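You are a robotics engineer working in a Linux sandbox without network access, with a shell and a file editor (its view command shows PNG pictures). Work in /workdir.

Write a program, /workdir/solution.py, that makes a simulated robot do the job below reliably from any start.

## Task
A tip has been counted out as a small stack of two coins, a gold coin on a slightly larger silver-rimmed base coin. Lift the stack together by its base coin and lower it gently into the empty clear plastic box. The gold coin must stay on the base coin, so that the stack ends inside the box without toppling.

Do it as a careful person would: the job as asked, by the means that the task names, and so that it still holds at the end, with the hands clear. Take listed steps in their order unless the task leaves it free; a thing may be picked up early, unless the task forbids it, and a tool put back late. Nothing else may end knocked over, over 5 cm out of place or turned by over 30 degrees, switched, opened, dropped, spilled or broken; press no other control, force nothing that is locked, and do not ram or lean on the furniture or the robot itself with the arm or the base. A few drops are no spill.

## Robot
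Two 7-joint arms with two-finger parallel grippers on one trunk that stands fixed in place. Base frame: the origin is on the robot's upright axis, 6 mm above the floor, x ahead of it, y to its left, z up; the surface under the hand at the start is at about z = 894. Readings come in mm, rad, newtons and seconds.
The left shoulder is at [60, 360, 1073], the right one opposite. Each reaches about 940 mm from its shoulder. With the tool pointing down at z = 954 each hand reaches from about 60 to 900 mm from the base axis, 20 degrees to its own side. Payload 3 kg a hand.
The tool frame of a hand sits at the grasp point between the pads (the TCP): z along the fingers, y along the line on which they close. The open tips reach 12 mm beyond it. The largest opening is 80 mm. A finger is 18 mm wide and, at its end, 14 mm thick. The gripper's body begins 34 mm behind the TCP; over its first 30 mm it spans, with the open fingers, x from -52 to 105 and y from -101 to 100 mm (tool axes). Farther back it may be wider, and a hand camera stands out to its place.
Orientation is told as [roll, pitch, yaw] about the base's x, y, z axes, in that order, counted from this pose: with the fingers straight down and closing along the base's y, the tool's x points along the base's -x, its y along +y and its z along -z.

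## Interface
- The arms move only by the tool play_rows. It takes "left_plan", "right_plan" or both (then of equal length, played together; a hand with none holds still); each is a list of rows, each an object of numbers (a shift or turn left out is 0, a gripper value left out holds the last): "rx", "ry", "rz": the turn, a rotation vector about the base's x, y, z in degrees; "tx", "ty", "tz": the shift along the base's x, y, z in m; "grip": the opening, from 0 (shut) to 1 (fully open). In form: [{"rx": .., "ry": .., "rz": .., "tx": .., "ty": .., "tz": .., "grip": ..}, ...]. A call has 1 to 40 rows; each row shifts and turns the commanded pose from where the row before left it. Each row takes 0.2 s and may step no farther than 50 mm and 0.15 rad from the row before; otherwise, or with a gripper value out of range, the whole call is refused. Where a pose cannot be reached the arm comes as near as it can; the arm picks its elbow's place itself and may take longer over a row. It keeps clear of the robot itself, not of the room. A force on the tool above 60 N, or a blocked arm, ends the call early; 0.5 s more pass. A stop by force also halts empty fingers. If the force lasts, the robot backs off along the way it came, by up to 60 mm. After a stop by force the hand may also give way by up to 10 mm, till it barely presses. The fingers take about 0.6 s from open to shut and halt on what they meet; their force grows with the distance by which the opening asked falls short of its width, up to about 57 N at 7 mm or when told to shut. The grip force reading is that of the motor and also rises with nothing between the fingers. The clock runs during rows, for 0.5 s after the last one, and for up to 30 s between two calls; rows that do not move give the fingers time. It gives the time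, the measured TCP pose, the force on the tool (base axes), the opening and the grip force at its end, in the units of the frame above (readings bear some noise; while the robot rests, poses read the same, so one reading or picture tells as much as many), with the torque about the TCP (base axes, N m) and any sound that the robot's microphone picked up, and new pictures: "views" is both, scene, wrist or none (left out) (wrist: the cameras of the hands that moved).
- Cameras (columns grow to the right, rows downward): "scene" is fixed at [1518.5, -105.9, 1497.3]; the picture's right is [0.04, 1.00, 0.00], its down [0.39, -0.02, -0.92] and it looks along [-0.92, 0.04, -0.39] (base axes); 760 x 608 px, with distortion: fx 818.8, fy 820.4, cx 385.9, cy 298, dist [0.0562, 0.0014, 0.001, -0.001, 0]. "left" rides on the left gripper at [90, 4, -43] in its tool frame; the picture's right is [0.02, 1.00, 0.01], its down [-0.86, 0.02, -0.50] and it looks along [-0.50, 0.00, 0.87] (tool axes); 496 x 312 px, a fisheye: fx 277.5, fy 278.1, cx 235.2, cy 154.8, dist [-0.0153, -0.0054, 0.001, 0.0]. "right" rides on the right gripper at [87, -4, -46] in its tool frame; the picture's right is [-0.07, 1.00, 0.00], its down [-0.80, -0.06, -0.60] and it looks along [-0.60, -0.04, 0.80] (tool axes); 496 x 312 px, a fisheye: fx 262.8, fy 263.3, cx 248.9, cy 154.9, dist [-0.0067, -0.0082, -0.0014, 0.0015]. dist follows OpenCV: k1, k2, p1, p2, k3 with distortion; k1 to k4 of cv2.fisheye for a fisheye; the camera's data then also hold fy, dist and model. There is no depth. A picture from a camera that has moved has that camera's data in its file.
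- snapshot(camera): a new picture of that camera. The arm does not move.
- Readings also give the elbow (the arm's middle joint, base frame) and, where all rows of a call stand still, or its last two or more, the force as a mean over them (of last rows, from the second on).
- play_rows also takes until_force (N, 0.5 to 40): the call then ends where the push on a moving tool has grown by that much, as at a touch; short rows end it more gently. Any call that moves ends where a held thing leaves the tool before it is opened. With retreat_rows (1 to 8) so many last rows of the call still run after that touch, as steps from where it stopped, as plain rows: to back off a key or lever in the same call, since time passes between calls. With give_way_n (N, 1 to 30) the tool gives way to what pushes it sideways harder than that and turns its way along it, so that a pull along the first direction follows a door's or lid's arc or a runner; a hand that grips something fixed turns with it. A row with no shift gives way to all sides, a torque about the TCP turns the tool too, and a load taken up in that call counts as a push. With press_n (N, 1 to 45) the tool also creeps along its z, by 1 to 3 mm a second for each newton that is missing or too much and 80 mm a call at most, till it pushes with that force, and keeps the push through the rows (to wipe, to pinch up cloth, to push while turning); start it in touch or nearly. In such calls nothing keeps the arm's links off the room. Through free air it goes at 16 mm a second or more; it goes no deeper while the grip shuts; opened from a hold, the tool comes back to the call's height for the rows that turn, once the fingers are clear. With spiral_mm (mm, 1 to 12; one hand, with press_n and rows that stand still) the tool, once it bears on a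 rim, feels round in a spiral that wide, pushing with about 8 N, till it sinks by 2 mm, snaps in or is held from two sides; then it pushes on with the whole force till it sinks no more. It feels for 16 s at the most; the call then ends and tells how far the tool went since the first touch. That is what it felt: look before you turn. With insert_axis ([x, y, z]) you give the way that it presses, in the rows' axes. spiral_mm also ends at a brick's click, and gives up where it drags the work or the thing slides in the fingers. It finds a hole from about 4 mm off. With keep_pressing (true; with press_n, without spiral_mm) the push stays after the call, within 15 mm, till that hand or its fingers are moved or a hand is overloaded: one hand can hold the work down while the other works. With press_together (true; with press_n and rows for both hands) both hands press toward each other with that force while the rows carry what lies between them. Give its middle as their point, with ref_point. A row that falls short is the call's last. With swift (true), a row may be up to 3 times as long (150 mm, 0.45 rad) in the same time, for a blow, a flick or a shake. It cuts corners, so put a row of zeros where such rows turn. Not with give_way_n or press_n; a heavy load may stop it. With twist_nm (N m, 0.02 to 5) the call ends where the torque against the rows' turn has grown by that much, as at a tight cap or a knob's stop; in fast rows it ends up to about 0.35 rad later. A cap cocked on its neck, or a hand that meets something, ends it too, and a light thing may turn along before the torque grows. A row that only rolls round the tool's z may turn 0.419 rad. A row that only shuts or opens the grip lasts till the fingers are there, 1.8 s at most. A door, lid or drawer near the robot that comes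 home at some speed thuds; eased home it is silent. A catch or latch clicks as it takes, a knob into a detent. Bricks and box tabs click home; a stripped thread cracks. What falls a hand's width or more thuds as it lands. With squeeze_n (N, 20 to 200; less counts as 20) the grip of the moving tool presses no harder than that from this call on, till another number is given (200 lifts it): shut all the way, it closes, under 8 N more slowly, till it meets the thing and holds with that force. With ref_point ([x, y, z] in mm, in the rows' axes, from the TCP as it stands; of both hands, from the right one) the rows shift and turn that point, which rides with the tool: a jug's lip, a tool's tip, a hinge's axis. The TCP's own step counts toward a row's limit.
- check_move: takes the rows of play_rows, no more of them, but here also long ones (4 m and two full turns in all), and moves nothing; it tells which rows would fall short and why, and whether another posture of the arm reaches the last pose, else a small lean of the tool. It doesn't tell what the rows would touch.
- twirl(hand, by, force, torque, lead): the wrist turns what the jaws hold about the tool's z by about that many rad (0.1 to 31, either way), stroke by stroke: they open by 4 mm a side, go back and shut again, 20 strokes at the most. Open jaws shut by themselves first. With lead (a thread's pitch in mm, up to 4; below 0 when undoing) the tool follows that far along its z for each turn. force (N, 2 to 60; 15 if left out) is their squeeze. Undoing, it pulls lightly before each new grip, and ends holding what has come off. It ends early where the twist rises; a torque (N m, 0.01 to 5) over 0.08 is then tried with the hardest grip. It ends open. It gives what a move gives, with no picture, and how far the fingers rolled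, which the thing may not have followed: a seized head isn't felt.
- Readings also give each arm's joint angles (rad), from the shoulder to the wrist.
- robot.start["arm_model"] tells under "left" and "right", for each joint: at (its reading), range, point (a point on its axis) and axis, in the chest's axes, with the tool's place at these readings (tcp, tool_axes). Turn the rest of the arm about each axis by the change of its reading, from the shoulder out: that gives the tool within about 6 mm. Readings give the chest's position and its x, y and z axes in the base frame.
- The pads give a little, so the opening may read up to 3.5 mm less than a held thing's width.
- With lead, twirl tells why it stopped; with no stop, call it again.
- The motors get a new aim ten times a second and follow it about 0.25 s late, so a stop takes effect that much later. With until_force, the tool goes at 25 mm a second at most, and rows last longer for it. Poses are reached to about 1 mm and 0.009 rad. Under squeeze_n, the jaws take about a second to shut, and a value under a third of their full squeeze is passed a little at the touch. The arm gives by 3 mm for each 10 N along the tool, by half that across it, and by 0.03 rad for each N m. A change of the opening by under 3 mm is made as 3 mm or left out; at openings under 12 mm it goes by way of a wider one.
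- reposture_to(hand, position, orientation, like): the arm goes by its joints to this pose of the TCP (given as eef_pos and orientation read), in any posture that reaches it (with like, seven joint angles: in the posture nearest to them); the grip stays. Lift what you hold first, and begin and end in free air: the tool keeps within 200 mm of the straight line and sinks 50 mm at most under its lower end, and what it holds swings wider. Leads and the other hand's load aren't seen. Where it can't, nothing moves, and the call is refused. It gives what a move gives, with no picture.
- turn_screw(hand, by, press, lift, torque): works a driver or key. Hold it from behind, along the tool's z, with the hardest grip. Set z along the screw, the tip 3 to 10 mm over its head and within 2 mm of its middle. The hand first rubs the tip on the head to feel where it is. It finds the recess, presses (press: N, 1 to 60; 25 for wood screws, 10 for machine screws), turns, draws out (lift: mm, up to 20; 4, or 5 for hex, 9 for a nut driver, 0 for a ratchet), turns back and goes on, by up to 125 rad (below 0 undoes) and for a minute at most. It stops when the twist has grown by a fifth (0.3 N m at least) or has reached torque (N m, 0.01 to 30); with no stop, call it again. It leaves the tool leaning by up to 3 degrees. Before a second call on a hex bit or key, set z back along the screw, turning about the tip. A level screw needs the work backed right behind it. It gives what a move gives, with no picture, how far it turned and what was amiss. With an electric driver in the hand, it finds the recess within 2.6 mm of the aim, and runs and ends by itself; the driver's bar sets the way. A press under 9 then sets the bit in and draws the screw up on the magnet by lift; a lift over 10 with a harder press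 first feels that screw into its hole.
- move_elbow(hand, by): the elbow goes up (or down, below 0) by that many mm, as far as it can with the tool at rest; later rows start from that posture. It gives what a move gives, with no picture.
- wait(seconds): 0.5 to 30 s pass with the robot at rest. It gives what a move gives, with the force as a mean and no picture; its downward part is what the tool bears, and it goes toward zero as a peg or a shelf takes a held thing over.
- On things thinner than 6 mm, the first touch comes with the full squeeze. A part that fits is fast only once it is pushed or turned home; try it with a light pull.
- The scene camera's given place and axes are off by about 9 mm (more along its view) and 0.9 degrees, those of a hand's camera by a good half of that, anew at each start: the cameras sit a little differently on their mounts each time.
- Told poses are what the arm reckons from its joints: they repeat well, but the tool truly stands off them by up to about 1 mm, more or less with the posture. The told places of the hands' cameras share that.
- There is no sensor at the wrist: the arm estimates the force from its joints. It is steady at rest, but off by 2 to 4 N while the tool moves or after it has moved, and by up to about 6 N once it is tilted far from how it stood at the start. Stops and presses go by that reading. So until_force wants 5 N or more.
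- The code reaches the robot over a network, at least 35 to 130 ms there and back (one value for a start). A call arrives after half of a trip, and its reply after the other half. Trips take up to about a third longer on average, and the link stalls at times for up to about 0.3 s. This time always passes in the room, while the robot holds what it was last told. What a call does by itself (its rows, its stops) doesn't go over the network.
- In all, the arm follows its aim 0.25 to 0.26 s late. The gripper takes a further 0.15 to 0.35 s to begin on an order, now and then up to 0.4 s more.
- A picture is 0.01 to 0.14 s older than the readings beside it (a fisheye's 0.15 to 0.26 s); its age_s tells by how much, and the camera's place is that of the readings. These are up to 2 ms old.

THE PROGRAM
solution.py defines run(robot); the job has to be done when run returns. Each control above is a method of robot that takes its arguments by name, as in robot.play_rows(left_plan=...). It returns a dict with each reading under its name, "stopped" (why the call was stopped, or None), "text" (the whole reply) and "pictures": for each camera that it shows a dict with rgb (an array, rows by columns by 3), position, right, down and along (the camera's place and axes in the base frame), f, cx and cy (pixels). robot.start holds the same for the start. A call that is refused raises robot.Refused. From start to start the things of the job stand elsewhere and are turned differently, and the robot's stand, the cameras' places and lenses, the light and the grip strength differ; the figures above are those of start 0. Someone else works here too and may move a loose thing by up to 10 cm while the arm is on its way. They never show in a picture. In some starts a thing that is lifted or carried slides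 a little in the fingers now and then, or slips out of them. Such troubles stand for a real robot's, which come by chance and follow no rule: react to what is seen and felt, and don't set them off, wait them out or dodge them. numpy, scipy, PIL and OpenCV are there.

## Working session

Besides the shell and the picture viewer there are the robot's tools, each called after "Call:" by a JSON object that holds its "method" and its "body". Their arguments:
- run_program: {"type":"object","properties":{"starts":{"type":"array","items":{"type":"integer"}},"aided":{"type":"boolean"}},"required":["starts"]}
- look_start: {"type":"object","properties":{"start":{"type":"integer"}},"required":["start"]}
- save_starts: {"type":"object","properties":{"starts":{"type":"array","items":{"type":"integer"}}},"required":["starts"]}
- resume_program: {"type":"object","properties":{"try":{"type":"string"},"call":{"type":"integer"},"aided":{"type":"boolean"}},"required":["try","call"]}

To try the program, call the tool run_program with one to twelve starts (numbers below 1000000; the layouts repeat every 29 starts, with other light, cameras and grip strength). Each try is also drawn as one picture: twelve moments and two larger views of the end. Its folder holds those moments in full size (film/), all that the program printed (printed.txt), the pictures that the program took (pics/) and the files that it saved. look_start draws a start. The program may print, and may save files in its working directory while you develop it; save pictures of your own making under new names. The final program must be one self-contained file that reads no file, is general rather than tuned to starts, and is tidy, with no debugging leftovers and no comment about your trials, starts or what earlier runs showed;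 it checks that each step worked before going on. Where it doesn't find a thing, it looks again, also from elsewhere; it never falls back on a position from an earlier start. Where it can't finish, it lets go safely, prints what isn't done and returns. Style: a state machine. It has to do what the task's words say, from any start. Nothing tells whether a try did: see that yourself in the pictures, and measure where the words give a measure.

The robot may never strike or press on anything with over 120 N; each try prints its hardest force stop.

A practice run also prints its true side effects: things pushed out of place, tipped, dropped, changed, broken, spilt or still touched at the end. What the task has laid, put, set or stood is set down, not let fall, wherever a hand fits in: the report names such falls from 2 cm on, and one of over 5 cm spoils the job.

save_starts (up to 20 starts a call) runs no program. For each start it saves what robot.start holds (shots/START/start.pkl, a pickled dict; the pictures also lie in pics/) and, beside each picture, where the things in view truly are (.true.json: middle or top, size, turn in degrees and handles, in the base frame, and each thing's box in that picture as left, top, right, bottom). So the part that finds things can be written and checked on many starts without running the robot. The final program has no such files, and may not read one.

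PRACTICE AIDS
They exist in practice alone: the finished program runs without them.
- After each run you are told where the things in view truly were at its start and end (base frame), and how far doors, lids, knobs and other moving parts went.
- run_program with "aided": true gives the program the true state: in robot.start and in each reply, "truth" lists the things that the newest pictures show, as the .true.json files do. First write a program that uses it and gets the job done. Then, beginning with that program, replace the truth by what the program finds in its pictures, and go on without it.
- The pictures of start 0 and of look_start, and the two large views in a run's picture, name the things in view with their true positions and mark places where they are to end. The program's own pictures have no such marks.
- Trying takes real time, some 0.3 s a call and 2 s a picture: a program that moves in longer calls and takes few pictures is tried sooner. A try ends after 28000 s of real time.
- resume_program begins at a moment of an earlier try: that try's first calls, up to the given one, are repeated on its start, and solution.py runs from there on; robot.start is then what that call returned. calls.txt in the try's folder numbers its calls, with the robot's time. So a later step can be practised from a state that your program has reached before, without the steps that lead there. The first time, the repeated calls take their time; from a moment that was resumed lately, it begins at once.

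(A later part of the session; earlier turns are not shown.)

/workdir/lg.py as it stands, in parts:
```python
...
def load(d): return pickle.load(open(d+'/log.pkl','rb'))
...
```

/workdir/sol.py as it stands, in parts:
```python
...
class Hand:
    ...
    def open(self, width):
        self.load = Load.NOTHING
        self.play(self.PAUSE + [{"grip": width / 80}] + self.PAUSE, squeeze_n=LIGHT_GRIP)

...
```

Call:
{"method": "run_program", "body": {"starts": [158,159,160,161,162,163,164,165,166,167,168,169]}}

```text
start 158: the program ran to its end; ended at 94 s after 42 calls; force stops 0; side effects: none; picture: runs/035_start158/film.png
truly, at the start (base frame, mm): two euro coin middle [697.0, 161.0, 912.0], turned -83.0 degrees; note box middle [722.0, -22.0, 949.0], turned -136.0 degrees; fifty cent coin middle [697.0, 161.0, 914.0], turned -83.0 degrees; receipt pad middle [697.0, 161.0, 908.0], turned -83.0 degrees; pay out key middle [855.0, 205.0, 938.0], slid to -0.0 (shut 0.0, open 2.0); ok key middle [861.0, 154.0, 938.0], slid to -0.0 (shut 0.0, open 2.0); plus five key middle [893.0, 210.0, 938.0], slid to -0.0 (shut 0.0, open 2.0); player card middle [836.0, 41.0, 952.0], turned -91.0 degrees; plus ten key middle [899.0, 158.0, 938.0], slid to -0.0 (shut 0.0, open 2.0)
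truly, at the end (base frame, mm): two euro coin middle [722.0, -23.0, 909.0], turned -72.0 degrees; note box middle [723.0, -23.0, 949.0], turned -137.0 degrees; fifty cent coin middle [722.0, -23.0, 911.0], turned -72.0 degrees; player card middle [836.0, 41.0, 952.0], turned -91.0 degrees; player card middle [872.0, 40.0, 952.0], turned -91.0 degrees; zero key middle [858.0, -70.0, 924.0], slid to -0.0 (shut 0.0, open 2.0); receipt pad middle [699.0, 167.0, 908.0], turned -83.0 degrees; comma key middle [861.0, -98.0, 924.0], slid to -0.0 (shut 0.0, open 2.0); player card middle [908.0, 39.0, 952.0], turned -91.0 degrees; one key middle [884.0, -67.0, 924.0], slid to -0.0 (shut 0.0, open 2.0); equals key middle [864.0, -126.0, 924.0], slid to -0.0 (shut 0.0, open 2.0); two key middle [887.0, -95.0, 924.0], slid to -0.0 (shut 0.0, open 2.0); ok key middle [861.0, 154.0, 938.0], slid to -0.0 (shut 0.0, open 2.0); card rack middle [906.0, 39.0, 918.0], turned -91.0 degrees; four key middle [909.0, -64.0, 924.0], slid to -0.0 (shut 0.0, open 2.0); plus key middle [867.0, -154.0, 924.0], slid to -0.0 (shut 0.0, open 2.0)
truly, parts that move: pay out key slides from 0 (shut) to 2 (open) mm: -0 at the start, -0 to -0 on the way, -0 at the end; ok key slides from 0 (shut) to 2 (open) mm: -0 at the start, -0 to -0 on the way, -0 at the end; plus five key slides from 0 (shut) to 2 (open) mm: -0 at the start, -0 to -0 on the way, -0 at the end; plus ten key slides from 0 (shut) to 2 (open) mm: -0 at the start, -0 to -0 on the way, -0 at the end; zero key slides from 0 (shut) to 2 (open) mm: -0 at the start, -0 to -0 on the way, -0 at the end; one key slides from 0 (shut) to 2 (open) mm: -0 at the start, -0 to -0 on the way, -0 at the end; comma key slides from 0 (shut) to 2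 (open) mm: -0 at the start, -0 to -0 on the way, -0 at the end; equals key slides from 0 (shut) to 2 (open) mm: -0 at the start, -0 to -0 on the way, -0 at the end
Done: the coins lie stacked in the box.

start 159: the program ran to its end; ended at 100 s after 43 calls; force stops 0; side effects: none; picture: runs/035_start159/film.png
truly, at the start (base frame, mm): two euro coin middle [692.0, 72.0, 913.0], turned -93.0 degrees; note box middle [653.0, -225.0, 950.0], turned 142.0 degrees; plus key middle [808.0, -266.0, 926.0], slid to -0.0 (shut 0.0, open 2.0); equals key middle [810.0, -238.0, 926.0], slid to -0.0 (shut 0.0, open 2.0)
truly, at the end (base frame, mm): two euro coin middle [691.0, -268.0, 910.0], turned -86.0 degrees; note box middle [690.0, -267.0, 950.0], turned 141.0 degrees; fifty cent coin middle [692.0, -267.0, 913.0], turned -86.0 degrees; plus key middle [808.0, -266.0, 926.0], slid to -0.0 (shut 0.0, open 2.0); equals key middle [810.0, -238.0, 926.0], slid to -0.0 (shut 0.0, open 2.0); comma key middle [811.0, -210.0, 926.0], slid to -0.0 (shut 0.0, open 2.0); minus key middle [834.0, -268.0, 926.0], slid to -0.0 (shut 0.0, open 2.0); three key middle [836.0, -240.0, 926.0], slid to -0.0 (shut 0.0, open 2.0); zero key middle [813.0, -182.0, 926.0], slid to -0.0 (shut 0.0, open 2.0); two key middle [837.0, -212.0, 926.0], slid to -0.0 (shut 0.0, open 2.0); one key middle [838.0, -184.0, 926.0], slid to -0.0 (shut 0.0, open 2.0); times key middle [860.0, -269.0, 926.0], slid to -0.0 (shut 0.0, open 2.0); six key middle [862.0, -241.0, 926.0], slid to -0.0 (shut 0.0, open 2.0); ten euro banknote middle [837.0, -335.0, 911.0], its own corners [[773.0, -367.0, 911.0], [900.0, -370.0, 911.0], [901.0, -303.0, 911.0], [774.0, -300.0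, 911.0]], 100% lying open; five key middle [863.0, -213.0, 926.0], slid to -0.0 (shut 0.0, open 2.0); player card middle [789.0, -80.0, 954.0], turned -93.0 degrees
truly, parts that move: plus key slides from 0 (shut) to 2 (open) mm: -0 at the start, -0 to -0 on the way, -0 at the end; equals key slides from 0 (shut) to 2 (open) mm: -0 at the start, -0 to -0 on the way, -0 at the end; ok key slides from 0 (shut) to 2 (open) mm: -0 at the start, -0 to -0 on the way, -0 at the end; pay out key slides from 0 (shut) to 2 (open) mm: -0 at the start, -0 to -0 on the way, -0 at the end; plus ten key slides from 0 (shut) to 2 (open) mm: -0 at the start, -0 to -0 on the way, -0 at the end; plus five key slides from 0 (shut) to 2 (open) mm: -0 at the start, -0 to -0 on the way, -0 at the end; zero key slides from 0 (shut) to 2 (open) mm: -0 at the start, -0 to -0 on the way, -0 at the end; comma key slides from 0 (shut) to 2 (open) mm: -0 at the start, -0 to -0 on the way, -0 at the end
Done: the coins lie stacked in the box.

start 160: the program ran to its end; ended at 121 s after 53 calls; force stops 0; side effects: none; picture: runs/035_start160/film.png
truly, at the start (base frame, mm): two euro coin middle [622.0, 108.0, 916.0], turned -85.0 degrees; note box middle [595.0, -53.0, 953.0], turned 39.0 degrees; fifty cent coin middle [622.0, 108.0, 918.0], turned -85.0 degrees; receipt pad middle [622.0, 108.0, 912.0], turned -85.0 degrees; zero key middle [751.0, -130.0, 928.0], slid to -0.0 (shut 0.0, open 2.0); comma key middle [758.0, -157.0, 928.0], slid to -0.0 (shut 0.0, open 2.0); equals key middle [765.0, -184.0, 928.0], slid to -0.0 (shut 0.0, open 2.0); plus key middle [772.0, -211.0, 928.0], slid to -0.0 (shut 0.0, open 2.0); one key middle [777.0, -123.0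, 928.0], slid to -0.0 (shut 0.0, open 2.0); two key middle [783.0, -151.0, 928.0], slid to -0.0 (shut 0.0, open 2.0); three key middle [790.0, -178.0, 928.0], slid to -0.0 (shut 0.0, open 2.0); minus key middle [797.0, -205.0, 928.0], slid to -0.0 (shut 0.0, open 2.0); four key middle [802.0, -117.0, 928.0], slid to -0.0 (shut 0.0, open 2.0); five key middle [809.0, -144.0, 928.0], slid to -0.0 (shut 0.0, open 2.0); six key middle [815.0, -172.0, 928.0], slid to -0.0 (shut 0.0, open 2.0); pay out key middle [781.0, 147.0, 942.0], slid to -0.0 (shut 0.0, open 2.0)
truly, at the end (base frame, mm): two euro coin middle [595.0, -54.0, 913.0], turned -115.0 degrees; note box middle [595.0, -53.0, 953.0], turned 39.0 degrees; fifty cent coin middle [592.0, -68.0, 915.0], turned -116.0 degrees; zero key middle [751.0, -130.0, 928.0], slid to -0.0 (shut 0.0, open 2.0); comma key middle [758.0, -157.0, 928.0], slid to -0.0 (shut 0.0, open 2.0); player card middle [802.0, -3.0, 957.0], turned -94.0 degrees; one key middle [777.0, -123.0, 928.0], slid to -0.0 (shut 0.0, open 2.0); receipt pad middle [623.0, 106.0, 912.0], turned -85.0 degrees; equals key middle [765.0, -184.0, 928.0], slid to -0.0 (shut 0.0, open 2.0); two key middle [783.0, -151.0, 928.0], slid to -0.0 (shut 0.0, open 2.0); four key middle [802.0, -117.0, 928.0], slid to -0.0 (shut 0.0, open 2.0); three key middle [790.0, -178.0, 928.0], slid to -0.0 (shut 0.0, open 2.0); plus key middle [772.0, -211.0, 928.0], slid to -0.0 (shut 0.0, open 2.0); five key middle [809.0, -144.0, 928.0], slid to -0.0 (shut 0.0, open 2.0); player card middle [837.0, -6.0, 957.0], turned -94.0 degrees; seven key middle [827.0, -111.0, 928.0], slid to -0.0 (shut 0.0, open 2.0)
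truly, parts that move: zero key slides from 0 (shut) to 2 (open) mm: -0 at the start, -0 to -0 on the way, -0 at the end; comma key slides from 0 (shut) to 2 (open) mm: -0 at the start, -0 to -0 on the way, -0 at the end; equals key slides from 0 (shut) to 2 (open) mm: -0 at the start, -0 to -0 on the way, -0 at the end; plus key slides from 0 (shut) to 2 (open) mm: -0 at the start, -0 to -0 on the way, -0 at the end; one key slides from 0 (shut) to 2 (open) mm: -0 at the start, -0 to -0 on the way, -0 at the end; two key slides from 0 (shut) to 2 (open) mm: -0 at the start, -0 to -0 on the way, -0 at the end; three key slides from 0 (shut) to 2 (open) mm: -0 at the start, -0 to -0 on the way, -0 at the end; minus key slides from 0 (shut) to 2 (open) mm: -0 at the start, -0 to -0 on the way, -0 at the end
Not done: the coins are not seen stacked in the box; the gold coin can't be found.

start 161: the program ran to its end; ended at 110 s after 46 calls; force stops 0; side effects: none; picture: runs/035_start161/film.png
truly, at the start (base frame, mm): two euro coin middle [693.0, 49.0, 910.0], turned -89.0 degrees; note box middle [627.0, -187.0, 947.0], turned 107.0 degrees; fifty cent coin middle [693.0, 49.0, 913.0], turned -89.0 degrees; receipt pad middle [693.0, 49.0, 906.0], turned -89.0 degrees
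truly, at the end (base frame, mm): two euro coin middle [628.0, -187.0, 907.0], turned -103.0 degrees; note box middle [627.0, -187.0, 947.0], turned 107.0 degrees; fifty cent coin middle [613.0, -189.0, 909.0], turned -98.0 degrees; player card middle [813.0, -90.0, 951.0], turned -90.0 degrees; equals key middle [830.0, -233.0, 923.0], slid to -0.0 (shut 0.0, open 2.0); plus key middle [828.0, -261.0, 923.0], slid to -0.0 (shut 0.0, open 2.0); comma key middle [831.0, -205.0, 923.0], slid to -0.0 (shut 0.0, open 2.0); zero key middle [832.0, -177.0, 923.0], slid to -0.0 (shut 0.0, open 2.0); three key middle [856.0, -234.0, 923.0], slid to -0.0 (shut 0.0, open 2.0); minus key middle [854.0, -262.0, 923.0], slid to -0.0 (shut 0.0, open 2.0); two key middle [857.0, -206.0, 923.0], slid to -0.0 (shut 0.0, open 2.0); player card middle [849.0, -90.0, 951.0], turned -90.0 degrees; receipt pad middle [692.0, 49.0, 906.0], turned -89.0 degrees; one key middle [858.0, -178.0, 923.0], slid to -0.0 (shut 0.0, open 2.0); mug middle [608.0, 572.0, 948.0], turned 130.0 degrees; six key middle [882.0, -235.0, 923.0], slid to -0.0 (shut 0.0, open 2.0)
truly, parts that move: ok key slides from 0 (shut) to 2 (open) mm: -0 at the start, -0 to -0 on the way, -0 at the end; pay out key slides from 0 (shut) to 2 (open) mm: -0 at the start, -0 to -0 on the way, -0 at the end; plus ten key slides from 0 (shut) to 2 (open) mm: -0 at the start, -0 to -0 on the way, -0 at the end; plus five key slides from 0 (shut) to 2 (open) mm: -0 at the start, -0 to -0 on the way, -0 at the end; zero key slides from 0 (shut) to 2 (open) mm: -0 at the start, -0 to -0 on the way, -0 at the end; one key slides from 0 (shut) to 2 (open) mm: -0 at the start, -0 to -0 on the way, -0 at the end; comma key slides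 from 0 (shut) to 2 (open) mm: -0 at the start, -0 to -0 on the way, -0 at the end; equals key slides from 0 (shut) to 2 (open) mm: -0 at the start, -0 to -0 on the way, -0 at the end
Not done: the coins are not seen stacked in the box; the gold coin can't be found.

start 162: the program ran to its end; ended at 92 s after 35 calls; force stops 0; side effects: none; picture: runs/035_start162/film.png
truly, at the start (base frame, mm): two euro coin middle [658.0, 150.0, 904.0], turned -85.0 degrees; note box middle [565.0, -155.0, 940.0], turned -83.0 degrees; fifty cent coin middle [658.0, 150.0, 906.0], turned -85.0 degrees; receipt pad middle [658.0, 150.0, 899.0], turned -85.0 degrees; pay out key middle [817.0, 190.0, 930.0], slid to -0.0 (shut 0.0, open 2.0); ok key middle [822.0, 138.0, 930.0], slid to -0.0 (shut 0.0, open 2.0); player card middle [767.0, 18.0, 944.0], turned -90.0 degrees; plus five key middle [855.0, 193.0, 930.0], slid to -0.0 (shut 0.0, open 2.0); player card middle [803.0, 18.0, 944.0], turned -90.0 degrees; plus ten key middle [860.0, 141.0, 930.0], slid to -0.0 (shut 0.0, open 2.0); player card middle [839.0, 18.0, 944.0], turned -90.0 degrees; card terminal middle [887.0, 169.0, 924.0], turned -85.0 degrees; card rack middle [837.0, 18.0, 909.0], turned -90.0 degrees; player card middle [875.0, 18.0, 944.0], turned -90.0 degrees; plus key middle [796.0, -170.0, 916.0], slid to -0.0 (shut 0.0, open 2.0)
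truly, at the end (base frame, mm): two euro coin middle [566.0, -155.0, 901.0], turned -123.0 degrees; note box middle [565.0, -155.0, 940.0], turned -83.0 degrees; fifty cent coin middle [566.0, -155.0, 903.0], turned -123.0 degrees; equals key middle [795.0, -142.0, 916.0], slid to -0.0 (shut 0.0, open 2.0); comma key middle [793.0, -114.0, 916.0], slid to -0.0 (shut 0.0, open 2.0); plus key middle [796.0, -170.0, 916.0], slid to -0.0 (shut 0.0, open 2.0); zero key middle [791.0, -86.0, 916.0], slid to -0.0 (shut 0.0, open 2.0); player card middle [767.0, 18.0, 944.0], turned -90.0 degrees; three key middle [820.0, -140.0, 916.0], slid to -0.0 (shut 0.0, open 2.0); two key middle [819.0, -112.0, 916.0], slid to -0.0 (shut 0.0, open 2.0); minus key middle [822.0, -168.0, 916.0], slid to -0.0 (shut 0.0, open 2.0); one key middle [817.0, -84.0, 916.0], slid to -0.0 (shut 0.0, open 2.0); player card middle [803.0, 18.0, 944.0], turned -90.0 degrees; six key middle [846.0, -138.0, 916.0], slid to -0.0 (shut 0.0, open 2.0); five key middle [845.0, -110.0, 916.0], slid to -0.0 (shut 0.0, open 2.0); times key middle [848.0, -166.0, 916.0], slid to -0.0 (shut 0.0, open 2.0)
truly, parts that move: pay out key slides from 0 (shut) to 2 (open) mm: -0 at the start, -0 to -0 on the way, -0 at the end; ok key slides from 0 (shut) to 2 (open) mm: -0 at the start, -0 to -0 on the way, -0 at the end; plus five key slides from 0 (shut) to 2 (open) mm: -0 at the start, -0 to -0 on the way, -0 at the end; plus ten key slides from 0 (shut) to 2 (open) mm: -0 at the start, -0 to -0 on the way, -0 at the end; plus key slides from 0 (shut) to 2 (open) mm: -0 at the start, -0 to -0 on the way, -0 at the end; zero key slides from 0 (shut) to 2 (open) mm: -0 at the start, -0 to -0 on the way, -0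 at the end; equals key slides from 0 (shut) to 2 (open) mm: -0 at the start, -0 to -0 on the way, -0 at the end; comma key slides from 0 (shut) to 2 (open) mm: -0 at the start, -0 to -0 on the way, -0 at the end
Done: the coins lie stacked in the box.

start 163: the program ran to its end; ended at 194 s after 83 calls; force stops 0; side effects: none; picture: runs/035_start163/film.png
truly, at the start (base frame, mm): two euro coin middle [630.0, 98.0, 908.0], turned -90.0 degrees; note box middle [653.0, -55.0, 945.0], turned -162.0 degrees; fifty cent coin middle [630.0, 98.0, 911.0], turned -90.0 degrees; receipt pad middle [630.0, 98.0, 904.0], turned -90.0 degrees; plus key middle [715.0, -226.0, 921.0], slid to -0.0 (shut 0.0, open 2.0); equals key middle [714.0, -198.0, 921.0], slid to -0.0 (shut 0.0, open 2.0); comma key middle [714.0, -170.0, 921.0], slid to -0.0 (shut 0.0, open 2.0)
truly, at the end (base frame, mm): two euro coin middle [651.0, -34.0, 905.0], turned -85.0 degrees; note box middle [653.0, -55.0, 945.0], turned -162.0 degrees; player card middle [775.0, -44.0, 949.0], turned -90.0 degrees; fifty cent coin middle [653.0, -46.0, 908.0], turned -93.0 degrees; zero key middle [713.0, -142.0, 921.0], slid to -0.0 (shut 0.0, open 2.0); player card middle [811.0, -45.0, 949.0], turned -90.0 degrees; one key middle [739.0, -141.0, 921.0], slid to -0.0 (shut 0.0, open 2.0); comma key middle [714.0, -170.0, 921.0], slid to -0.0 (shut 0.0, open 2.0); four key middle [765.0, -141.0, 921.0], slid to -0.0 (shut 0.0, open 2.0); two key middle [740.0, -169.0, 921.0], slid to -0.0 (shut 0.0, open 2.0); equals key middle [714.0, -198.0, 921.0], slid to -0.0 (shut 0.0, open 2.0); five key middle [766.0, -169.0, 921.0], slid to -0.0 (shut 0.0, open 2.0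); seven key middle [791.0, -140.0, 921.0], slid to -0.0 (shut 0.0, open 2.0); player card middle [847.0, -45.0, 949.0], turned -90.0 degrees; three key middle [740.0, -197.0, 921.0], slid to -0.0 (shut 0.0, open 2.0); ok key middle [792.0, 72.0, 935.0], slid to -0.0 (shut 0.0, open 2.0)
truly, parts that move: plus key slides from 0 (shut) to 2 (open) mm: -0 at the start, -0 to -0 on the way, -0 at the end; equals key slides from 0 (shut) to 2 (open) mm: -0 at the start, -0 to -0 on the way, -0 at the end; comma key slides from 0 (shut) to 2 (open) mm: -0 at the start, -0 to -0 on the way, -0 at the end; ok key slides from 0 (shut) to 2 (open) mm: -0 at the start, -0 to -0 on the way, -0 at the end; pay out key slides from 0 (shut) to 2 (open) mm: -0 at the start, -0 to -0 on the way, -0 at the end; plus ten key slides from 0 (shut) to 2 (open) mm: -0 at the start, -0 to -0 on the way, -0 at the end; plus five key slides from 0 (shut) to 2 (open) mm: -0 at the start, -0 to -0 on the way, -0 at the end; zero key slides from 0 (shut) to 2 (open) mm: -0 at the start, -0 to -0 on the way, -0 at the end
Done: the coins lie stacked in the box.

start 164: the program ran to its end; ended at 84 s after 32 calls; force stops 0; side effects: none; picture: runs/035_start164/film.png
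truly, at the start (base frame, mm): two euro coin middle [631.0, 88.0, 899.0], turned -85.0 degrees; note box middle [673.0, -156.0, 936.0], turned -155.0 degrees; plus key middle [790.0, -233.0, 911.0], slid to -0.0 (shut 0.0, open 2.0); fifty cent coin middle [631.0, 88.0, 901.0], turned -85.0 degrees; equals key middle [788.0, -205.0, 911.0], slid to -0.0 (shut 0.0, open 2.0); receipt pad middle [631.0, 88.0, 895.0], turned -85.0 degrees; minus key middle [816.0, -231.0, 911.0], slid to -0.0 (shut 0.0, open 2.0); comma key middle [785.0, -177.0, 911.0], slid to -0.0 (shut 0.0, open 2.0); ten euro banknote middle [827.0, -297.0, 896.0], its own corners [[767.0, -337.0, 896.0], [894.0, -324.0, 896.0], [886.0, -257.0, 896.0], [760.0, -270.0, 896.0]], 100% lying open; three key middle [813.0, -203.0, 911.0], slid to -0.0 (shut 0.0, open 2.0); zero key middle [783.0, -149.0, 911.0], slid to -0.0 (shut 0.0, open 2.0); times key middle [842.0, -229.0, 911.0], slid to -0.0 (shut 0.0, open 2.0); two key middle [811.0, -175.0, 911.0], slid to -0.0 (shut 0.0, open 2.0); six key middle [839.0, -201.0, 911.0], slid to -0.0 (shut 0.0, open 2.0)
truly, at the end (base frame, mm): two euro coin middle [674.0, -157.0, 896.0], turned -103.0 degrees; note box middle [673.0, -156.0, 936.0], turned -155.0 degrees; fifty cent coin middle [674.0, -157.0, 898.0], turned -103.0 degrees; player card middle [746.0, -26.0, 939.0], turned -88.0 degrees; zero key middle [783.0, -149.0, 911.0], slid to -0.0 (shut 0.0, open 2.0); comma key middle [785.0, -177.0, 911.0], slid to -0.0 (shut 0.0, open 2.0); equals key middle [788.0, -205.0, 911.0], slid to -0.0 (shut 0.0, open 2.0); player card middle [782.0, -25.0, 939.0], turned -88.0 degrees; one key middle [809.0, -147.0, 911.0], slid to -0.0 (shut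 0.0, open 2.0); plus key middle [790.0, -233.0, 911.0], slid to -0.0 (shut 0.0, open 2.0); two key middle [811.0, -175.0, 911.0], slid to -0.0 (shut 0.0, open 2.0); three key middle [813.0, -203.0, 911.0], slid to -0.0 (shut 0.0, open 2.0); minus key middle [816.0, -231.0, 911.0], slid to -0.0 (shut 0.0, open 2.0); four key middle [835.0, -145.0, 911.0], slid to -0.0 (shut 0.0, open 2.0); five key middle [837.0, -173.0, 911.0], slid to -0.0 (shut 0.0, open 2.0); player card middle [818.0, -24.0, 939.0], turned -88.0 degrees
truly, parts that move: plus key slides from 0 (shut) to 2 (open) mm: -0 at the start, -0 to -0 on the way, -0 at the end; equals key slides from 0 (shut) to 2 (open) mm: -0 at the start, -0 to -0 on the way, -0 at the end; minus key slides from 0 (shut) to 2 (open) mm: -0 at the start, -0 to -0 on the way, -0 at the end; comma key slides from 0 (shut) to 2 (open) mm: -0 at the start, -0 to -0 on the way, -0 at the end; three key slides from 0 (shut) to 2 (open) mm: -0 at the start, -0 to -0 on the way, -0 at the end; zero key slides from 0 (shut) to 2 (open) mm: -0 at the start, -0 to -0 on the way, -0 at the end; times key slides from 0 (shut) to 2 (open) mm: -0 at the start, -0 to -0 on the way, -0 at the end; two key slides from 0 (shut) to 2 (open) mm: -0 at the start, -0 to -0 on the way, -0 at the end
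Done: the coins lie stacked in the box.

start 165: the program ran to its end; ended at 94 s after 44 calls; force stops 0; side effects: none; picture: runs/035_start165/film.png
truly, at the start (base frame, mm): two euro coin middle [645.0, 29.0, 902.0], turned -95.0 degrees; note box middle [514.0, -107.0, 939.0], turned -128.0 degrees; fifty cent coin middle [645.0, 29.0, 904.0], turned -95.0 degrees; receipt pad middle [645.0, 29.0, 898.0], turned -95.0 degrees
truly, at the end (base frame, mm): two euro coin middle [512.0, -103.0, 900.0], turned 125.0 degrees; note box middle [514.0, -107.0, 939.0], turned -128.0 degrees; fifty cent coin middle [504.0, -84.0, 899.0], turned 132.0 degrees; receipt pad middle [645.0, 28.0, 898.0], turned -95.0 degrees; player card middle [759.0, -120.0, 942.0], turned -103.0 degrees; player card middle [794.0, -128.0, 942.0], turned -103.0 degrees; zero key middle [754.0, -230.0, 914.0], slid to -0.0 (shut 0.0, open 2.0); comma key middle [752.0, -258.0, 914.0], slid to -0.0 (shut 0.0, open 2.0); one key middle [780.0, -232.0, 914.0], slid to -0.0 (shut 0.0, open 2.0); equals key middle [749.0, -286.0, 914.0], slid to -0.0 (shut 0.0, open 2.0); ok key middle [804.0, -11.0, 928.0], slid to -0.0 (shut 0.0, open 2.0); player card middle [829.0, -136.0, 942.0], turned -103.0 degrees; two key middle [778.0, -260.0, 914.0], slid to -0.0 (shut 0.0, open 2.0); plus key middle [747.0, -313.0, 914.0], slid to -0.0 (shut 0.0, open 2.0); three key middle [775.0, -288.0, 914.0], slid to -0.0 (shut 0.0, open 2.0); four key middle [806.0, -235.0, 914.0], slid to -0.0 (shut 0.0, open 2.0)
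truly, parts that move: ok key slides from 0 (shut) to 2 (open) mm: -0 at the start, -0 to -0 on the way, -0 at the end; pay out key slides from 0 (shut) to 2 (open) mm: -0 at the start, -0 to -0 on the way, -0 at the end; plus ten key slides from 0 (shut) to 2 (open) mm: -0 at the start, -0 to -0 on the way, -0 at the end; plus five key slides from 0 (shut) to 2 (open) mm: -0 at the start, -0 to -0 on the way, -0 at the end; zero key slides from 0 (shut) to 2 (open) mm: -0 at the start, -0 to -0 on the way, -0 at the end; one key slides from 0 (shut) to 2 (open) mm: -0 at the start, -0 to -0 on the way, -0 at the end; comma key slides from 0 (shut) to 2 (open) mm: -0 at the start, -0 to -0 on the way, -0 at the end; equals key slides from 0 (shut) to 2 (open) mm: -0 at the start, -0 to -0 on the way, -0 at the end
Not done: the coins are not seen stacked in the box; the gold coin lies in it, but not on the base coin.

start 166: the program ran to its end; ended at 90 s after 39 calls; force stops 0; side effects: none; picture: runs/035_start166/film.png
truly, at the start (base frame, mm): two euro coin middle [693.0, 90.0, 906.0], turned -90.0 degrees; note box middle [658.0, -91.0, 943.0], turned 123.0 degrees; fifty cent coin middle [693.0, 90.0, 909.0], turned -90.0 degrees; receipt pad middle [693.0, 90.0, 902.0], turned -90.0 degrees; equals key middle [827.0, -213.0, 919.0], slid to -0.0 (shut 0.0, open 2.0); plus key middle [827.0, -241.0, 919.0], slid to -0.0 (shut 0.0, open 2.0); comma key middle [827.0, -185.0, 919.0], slid to -0.0 (shut 0.0, open 2.0); zero key middle [827.0, -157.0, 919.0], slid to -0.0 (shut 0.0, open 2.0); three key middle [853.0, -213.0, 919.0], slid to -0.0 (shut 0.0, open 2.0); minus key middle [853.0, -241.0, 919.0], slid to -0.0 (shut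 0.0, open 2.0); player card middle [823.0, -35.0, 947.0], turned -97.0 degrees; two key middle [853.0, -185.0, 919.0], slid to -0.0 (shut 0.0, open 2.0); one key middle [853.0, -157.0, 919.0], slid to -0.0 (shut 0.0, open 2.0)
truly, at the end (base frame, mm): two euro coin middle [657.0, -90.0, 903.0], turned -115.0 degrees; note box middle [657.0, -91.0, 943.0], turned 123.0 degrees; fifty cent coin middle [657.0, -92.0, 906.0], turned -115.0 degrees; player card middle [823.0, -35.0, 947.0], turned -97.0 degrees; receipt pad middle [694.0, 88.0, 902.0], turned -90.0 degrees; player card middle [859.0, -39.0, 947.0], turned -97.0 degrees; zero key middle [827.0, -157.0, 919.0], slid to -0.0 (shut 0.0, open 2.0); comma key middle [827.0, -185.0, 919.0], slid to -0.0 (shut 0.0, open 2.0); one key middle [853.0, -157.0, 919.0], slid to -0.0 (shut 0.0, open 2.0); equals key middle [827.0, -213.0, 919.0], slid to -0.0 (shut 0.0, open 2.0); player card middle [895.0, -44.0, 947.0], turned -97.0 degrees; two key middle [853.0, -185.0, 919.0], slid to -0.0 (shut 0.0, open 2.0); ok key middle [855.0, 65.0, 933.0], slid to -0.0 (shut 0.0, open 2.0); plus key middle [827.0, -241.0, 919.0], slid to -0.0 (shut 0.0, open 2.0); four key middle [879.0, -157.0, 919.0], slid to -0.0 (shut 0.0, open 2.0); three key middle [853.0, -213.0, 919.0], slid to -0.0 (shut 0.0, open 2.0)
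truly, parts that move: equals key slides from 0 (shut) to 2 (open) mm: -0 at the start, -0 to -0 on the way, -0 at the end; plus key slides from 0 (shut) to 2 (open) mm: -0 at the start, -0 to -0 on the way, -0 at the end; comma key slides from 0 (shut) to 2 (open) mm: -0 at the start, -0 to -0 on the way, -0 at the end; zero key slides from 0 (shut) to 2 (open) mm: -0 at the start, -0 to -0 on the way, -0 at the end; three key slides from 0 (shut) to 2 (open) mm: -0 at the start, -0 to -0 on the way, -0 at the end; minus key slides from 0 (shut) to 2 (open) mm: -0 at the start, -0 to -0 on the way, -0 at the end; two key slides from 0 (shut) to 2 (open) mm: -0 at the start, -0 to -0 on the way, -0 at the end; one key slides from 0 (shut) to 2 (open) mm: -0 at the start, -0 to -0 on the way, -0 at the end
Done: the coins lie stacked in the box.

start 167: the program ran to its end; ended at 91 s after 38 calls; force stops 0; side effects: none; picture: runs/035_start167/film.png
truly, at the start (base frame, mm): two euro coin middle [655.0, 53.0, 898.0], turned -95.0 degrees; note box middle [640.0, -232.0, 935.0], turned 150.0 degrees; fifty cent coin middle [655.0, 53.0, 900.0], turned -95.0 degrees; receipt pad middle [655.0, 53.0, 894.0], turned -95.0 degrees; pay out key middle [818.0, 66.0, 924.0], slid to -0.0 (shut 0.0, open 2.0); plus key middle [760.0, -288.0, 910.0], slid to -0.0 (shut 0.0, open 2.0); ok key middle [814.0, 14.0, 924.0], slid to -0.0 (shut 0.0, open 2.0)
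truly, at the end (base frame, mm): two euro coin middle [640.0, -231.0, 895.0], turned -81.0 degrees; note box middle [640.0, -232.0, 935.0], turned 150.0 degrees; fifty cent coin middle [638.0, -229.0, 897.0], turned -83.0 degrees; comma key middle [765.0, -233.0, 910.0], slid to -0.0 (shut 0.0, open 2.0); equals key middle [763.0, -260.0, 910.0], slid to -0.0 (shut 0.0, open 2.0); zero key middle [767.0, -205.0, 910.0], slid to -0.0 (shut 0.0, open 2.0); plus key middle [760.0, -288.0, 910.0], slid to -0.0 (shut 0.0, open 2.0); two key middle [791.0, -235.0, 910.0], slid to -0.0 (shut 0.0, open 2.0); three key middle [789.0, -263.0, 910.0], slid to -0.0 (shut 0.0, open 2.0); one key middle [793.0, -207.0, 910.0], slid to -0.0 (shut 0.0, open 2.0); minus key middle [786.0, -290.0, 910.0], slid to -0.0 (shut 0.0, open 2.0); player card middle [786.0, -94.0, 939.0], turned -91.0 degrees; five key middle [817.0, -237.0, 910.0], slid to -0.0 (shut 0.0, open 2.0); six key middle [814.0, -265.0, 910.0], slid to -0.0 (shut 0.0, open 2.0); four key middle [819.0, -209.0, 910.0], slid to -0.0 (shut 0.0, open 2.0); times key middle [812.0, -293.0, 910.0], slid to -0.0 (shut 0.0, open 2.0)
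truly, parts that move: pay out key slides from 0 (shut) to 2 (open) mm: -0 at the start, -0 to -0 on the way, -0 at the end; plus key slides from 0 (shut) to 2 (open) mm: -0 at the start, -0 to -0 on the way, -0 at the end; ok key slides from 0 (shut) to 2 (open) mm: -0 at the start, -0 to -0 on the way, -0 at the end; plus five key slides from 0 (shut) to 2 (open) mm: -0 at the start, -0 to -0 on the way, -0 at the end; plus ten key slides from 0 (shut) to 2 (open) mm: -0 at the start, -0 to -0 on the way, -0 at the end; zero key slides from 0 (shut) to 2 (open) mm: -0 at the start, -0 to -0 on the way, -0 at the end; one key slides from 0 (shut) to 2 (open) mm: -0 at the start, -0 to -0 on the way, -0 at the end; equals key slides from 0 (shut) to 2 (open) mm: -0 at the start, -0 to -0 on the way, -0 at the end
Done: the coins lie stacked in the box.

start 168: the program ran to its end; ended at 95 s after 42 calls; force stops 0; side effects: tub coin was pushed out of place; picture: runs/035_start168/film.png
truly, at the start (base frame, mm): two euro coin middle [674.0, 51.0, 904.0], turned -93.0 degrees; note box middle [669.0, -188.0, 941.0], turned 120.0 degrees; plus key middle [778.0, -269.0, 916.0], slid to -0.0 (shut 0.0, open 2.0); equals key middle [780.0, -241.0, 916.0], slid to -0.0 (shut 0.0, open 2.0); comma key middle [782.0, -213.0, 916.0], slid to -0.0 (shut 0.0, open 2.0); minus key middle [804.0, -270.0, 916.0], slid to -0.0 (shut 0.0, open 2.0); three key middle [806.0, -243.0, 916.0], slid to -0.0 (shut 0.0, open 2.0); zero key middle [784.0, -185.0, 916.0], slid to -0.0 (shut 0.0, open 2.0); two key middle [808.0, -215.0, 916.0], slid to -0.0 (shut 0.0, open 2.0); times key middle [830.0, -272.0, 916.0], slid to -0.0 (shut 0.0, open 2.0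); six key middle [832.0, -244.0, 916.0], slid to -0.0 (shut 0.0, open 2.0); one key middle [810.0, -187.0, 916.0], slid to -0.0 (shut 0.0, open 2.0); ten euro banknote middle [821.0, -355.0, 902.0], its own corners [[757.0, -387.0, 901.0], [884.0, -390.0, 901.0], [885.0, -323.0, 901.0], [759.0, -321.0, 901.0]], 100% lying open; five key middle [834.0, -216.0, 916.0], slid to -0.0 (shut 0.0, open 2.0); clear key middle [856.0, -274.0, 916.0], slid to -0.0 (shut 0.0, open 2.0); nine key middle [858.0, -246.0, 916.0], slid to -0.0 (shut 0.0, open 2.0)
truly, at the end (base frame, mm): two euro coin middle [673.0, -174.0, 901.0], turned -103.0 degrees; note box middle [669.0, -188.0, 941.0], turned 120.0 degrees; fifty cent coin middle [661.0, -203.0, 901.0], turned 49.0 degrees; zero key middle [784.0, -185.0, 916.0], slid to -0.0 (shut 0.0, open 2.0); comma key middle [782.0, -213.0, 916.0], slid to -0.0 (shut 0.0, open 2.0); equals key middle [780.0, -241.0, 916.0], slid to -0.0 (shut 0.0, open 2.0); plus key middle [778.0, -269.0, 916.0], slid to -0.0 (shut 0.0, open 2.0); one key middle [810.0, -187.0, 916.0], slid to -0.0 (shut 0.0, open 2.0); player card middle [823.0, -100.0, 945.0], turned -86.0 degrees; two key middle [808.0, -215.0, 916.0], slid to -0.0 (shut 0.0, open 2.0); three key middle [806.0, -243.0, 916.0], slid to -0.0 (shut 0.0, open 2.0); minus key middle [804.0, -270.0, 916.0], slid to -0.0 (shut 0.0, open 2.0); four key middle [836.0, -189.0, 916.0], slid to -0.0 (shut 0.0, open 2.0); five key middle [834.0, -216.0, 916.0], slid to -0.0 (shut 0.0, open 2.0); six key middle [832.0, -244.0, 916.0], slid to -0.0 (shut 0.0, open 2.0); player card middle [859.0, -97.0, 945.0], turned -86.0 degrees
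truly, parts that move: plus key slides from 0 (shut) to 2 (open) mm: -0 at the start, -0 to -0 on the way, -0 at the end; equals key slides from 0 (shut) to 2 (open) mm: -0 at the start, -0 to -0 on the way, -0 at the end; comma key slides from 0 (shut) to 2 (open) mm: -0 at the start, -0 to -0 on the way, -0 at the end; minus key slides from 0 (shut) to 2 (open) mm: -0 at the start, -0 to -0 on the way, -0 at the end; three key slides from 0 (shut) to 2 (open) mm: -0 at the start, -0 to -0 on the way, -0 at the end; zero key slides from 0 (shut) to 2 (open) mm: -0 at the start, -0 to -0 on the way, -0 at the end; two key slides from 0 (shut) to 2 (open) mm: -0 at the start, -0 to -0 on the way, -0 at the end; times key slides from 0 (shut) to 2 (open) mm: -0 at the start, -0 to -0 on the way, -0 at the end
Not done: the coins are not seen stacked in the box; the gold coin lies in it, but not on the base coin.

start 169: the program ran to its end; ended at 85 s after 35 calls; force stops 0; side effects: none; picture: runs/035_start169/film.png
truly, at the start (base frame, mm): two euro coin middle [630.0, 54.0, 913.0], turned -95.0 degrees; note box middle [572.0, -71.0, 950.0], turned 31.0 degrees; plus key middle [717.0, -286.0, 925.0], slid to -0.0 (shut 0.0, open 2.0); equals key middle [719.0, -258.0, 925.0], slid to -0.0 (shut 0.0, open 2.0); comma key middle [722.0, -230.0, 925.0], slid to -0.0 (shut 0.0, open 2.0); minus key middle [743.0, -288.0, 925.0], slid to -0.0 (shut 0.0, open 2.0); zero key middle [724.0, -203.0, 925.0], slid to -0.0 (shut 0.0, open 2.0); three key middle [745.0, -261.0, 925.0], slid to -0.0 (shut 0.0, open 2.0); fifty cent coin middle [630.0, 54.0, 915.0], turned -95.0 degrees; two key middle [747.0, -233.0, 925.0], slid to -0.0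 (shut 0.0, open 2.0); receipt pad middle [630.0, 54.0, 909.0], turned -95.0 degrees; times key middle [769.0, -291.0, 925.0], slid to -0.0 (shut 0.0, open 2.0); one key middle [750.0, -205.0, 925.0], slid to -0.0 (shut 0.0, open 2.0); six key middle [771.0, -263.0, 925.0], slid to -0.0 (shut 0.0, open 2.0); five key middle [773.0, -235.0, 925.0], slid to -0.0 (shut 0.0, open 2.0); ten euro banknote middle [763.0, -357.0, 910.0], its own corners [[698.0, -387.0, 910.0], [824.0, -394.0, 910.0], [828.0, -327.0, 910.0], [701.0, -320.0, 910.0]], 100% lying open
truly, at the end (base frame, mm): two euro coin middle [573.0, -72.0, 910.0], turned -117.0 degrees; note box middle [572.0, -71.0, 950.0], turned 31.0 degrees; fifty cent coin middle [573.0, -72.0, 912.0], turned -117.0 degrees; player card middle [732.0, -77.0, 953.0], turned -96.0 degrees; receipt pad middle [631.0, 53.0, 909.0], turned -95.0 degrees; player card middle [768.0, -81.0, 953.0], turned -96.0 degrees; zero key middle [724.0, -203.0, 925.0], slid to -0.0 (shut 0.0, open 2.0); player card middle [804.0, -84.0, 953.0], turned -96.0 degrees; comma key middle [722.0, -230.0, 925.0], slid to -0.0 (shut 0.0, open 2.0); ok key middle [790.0, 15.0, 939.0], slid to -0.0 (shut 0.0, open 2.0); one key middle [750.0, -205.0, 925.0], slid to -0.0 (shut 0.0, open 2.0); card rack middle [802.0, -84.0, 919.0], turned -96.0 degrees; equals key middle [719.0, -258.0, 925.0], slid to -0.0 (shut 0.0, open 2.0); two key middle [747.0, -233.0, 925.0], slid to -0.0 (shut 0.0, open 2.0); four key middle [776.0, -207.0, 925.0], slid to -0.0 (shut 0.0, open 2.0); player card middle [840.0, -88.0, 953.0], turned -96.0 degrees
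truly, parts that move: plus key slides from 0 (shut) to 2 (open) mm: -0 at the start, -0 to -0 on the way, -0 at the end; equals key slides from 0 (shut) to 2 (open) mm: -0 at the start, -0 to -0 on the way, -0 at the end; comma key slides from 0 (shut) to 2 (open) mm: -0 at the start, -0 to -0 on the way, -0 at the end; minus key slides from 0 (shut) to 2 (open) mm: -0 at the start, -0 to -0 on the way, -0 at the end; zero key slides from 0 (shut) to 2 (open) mm: -0 at the start, -0 to -0 on the way, -0 at the end; three key slides from 0 (shut) to 2 (open) mm: -0 at the start, -0 to -0 on the way, -0 at the end; two key slides from 0 (shut) to 2 (open) mm: -0 at the start, -0 to -0 on the way, -0 at the end; times key slides from 0 (shut) to 2 (open) mm: -0 at the start, -0 to -0 on the way, -0 at the end
Done: the coins lie stacked in the box.
```

```bash
cd /workdir && python - <<'E'
import glob,json,os
for d in sorted(glob.glob('runs/035_*')):
    out=[]
    for f in sorted(glob.glob(d+'/pics/*.json')):
        b=os.path.basename(f)
        if b.startswith('000'): continue
        j=json.load(open(f)); p=j.get('position') or j.get('camera',{}).get('position')
        out.append('%d%s:%d'%(int(b[:3]),b[4],p[2]))
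    if d[-3:] in('160','161','163','165','168'): print(d[-3:],' '.join(out))
E
cat runs/035_start168/printed.txt; grep -rl "tub coin" shots 2>/dev/null | head -3
```

```text
160 3l:1173 4l:1132 5l:1077 7l:1077 8l:1150 10l:1121 16l:1086 18l:1028 21l:993 29l:1065 49l:1182 50l:1181 52l:1142 53l:1087 55l:1087 56l:1182 58l:1142 59l:1182 60l:1183 62l:1183 63l:1181 65l:1143 66l:1181 68l:1182 69l:1182 70l:1143
161 3r:1176 4r:1137 6r:1081 7r:1082 9r:1141 10r:1111 16r:1078 19r:1015 21r:976 29r:1064 43r:1181 44r:1142 46r:1181 47r:1182 48r:1141 50r:1181 51r:1182 53r:1142 54r:1181 56r:1181 57r:1142 59r:1181 60r:1181 61r:1182
163 3r:1175 4r:1136 6r:1081 7r:1081 9r:1146 10r:1116 16r:1081 19r:1022 21r:983 29r:1060 34r:1177 35r:1138 37r:1084 38r:1177 40r:1138 41r:1082 43r:1148 44r:1118 49r:1081 52r:1021 54r:983 60r:1179 62r:1138 63r:1082 64r:1178 66r:1137 67r:1084 68r:1147 70r:1118 75r:1081 77r:1021 80r:983 87r:1061 100r:1178 101r:1139 102r:1083 103r:1084 105r:1149 106r:1119
165 3l:1173 4l:1134 5l:1080 7l:1078 8l:1138 10l:1107 15l:1073 18l:1011 21l:970 28l:1051 48l:1169 50l:1170 51l:1170 52l:1130 54l:1075 55l:1140 57l:1110
168 3r:1178 4r:1138 6r:1082 7r:1083 9r:1145 10r:1115 16r:1081 19r:1021 21r:982 29r:1060 48r:1178 49r:1137 50r:1083 52r:1082 53r:1148 55r:1117
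Not done: the coins are not seen stacked in the box; the gold coin lies in it, but not on the base coin.
```

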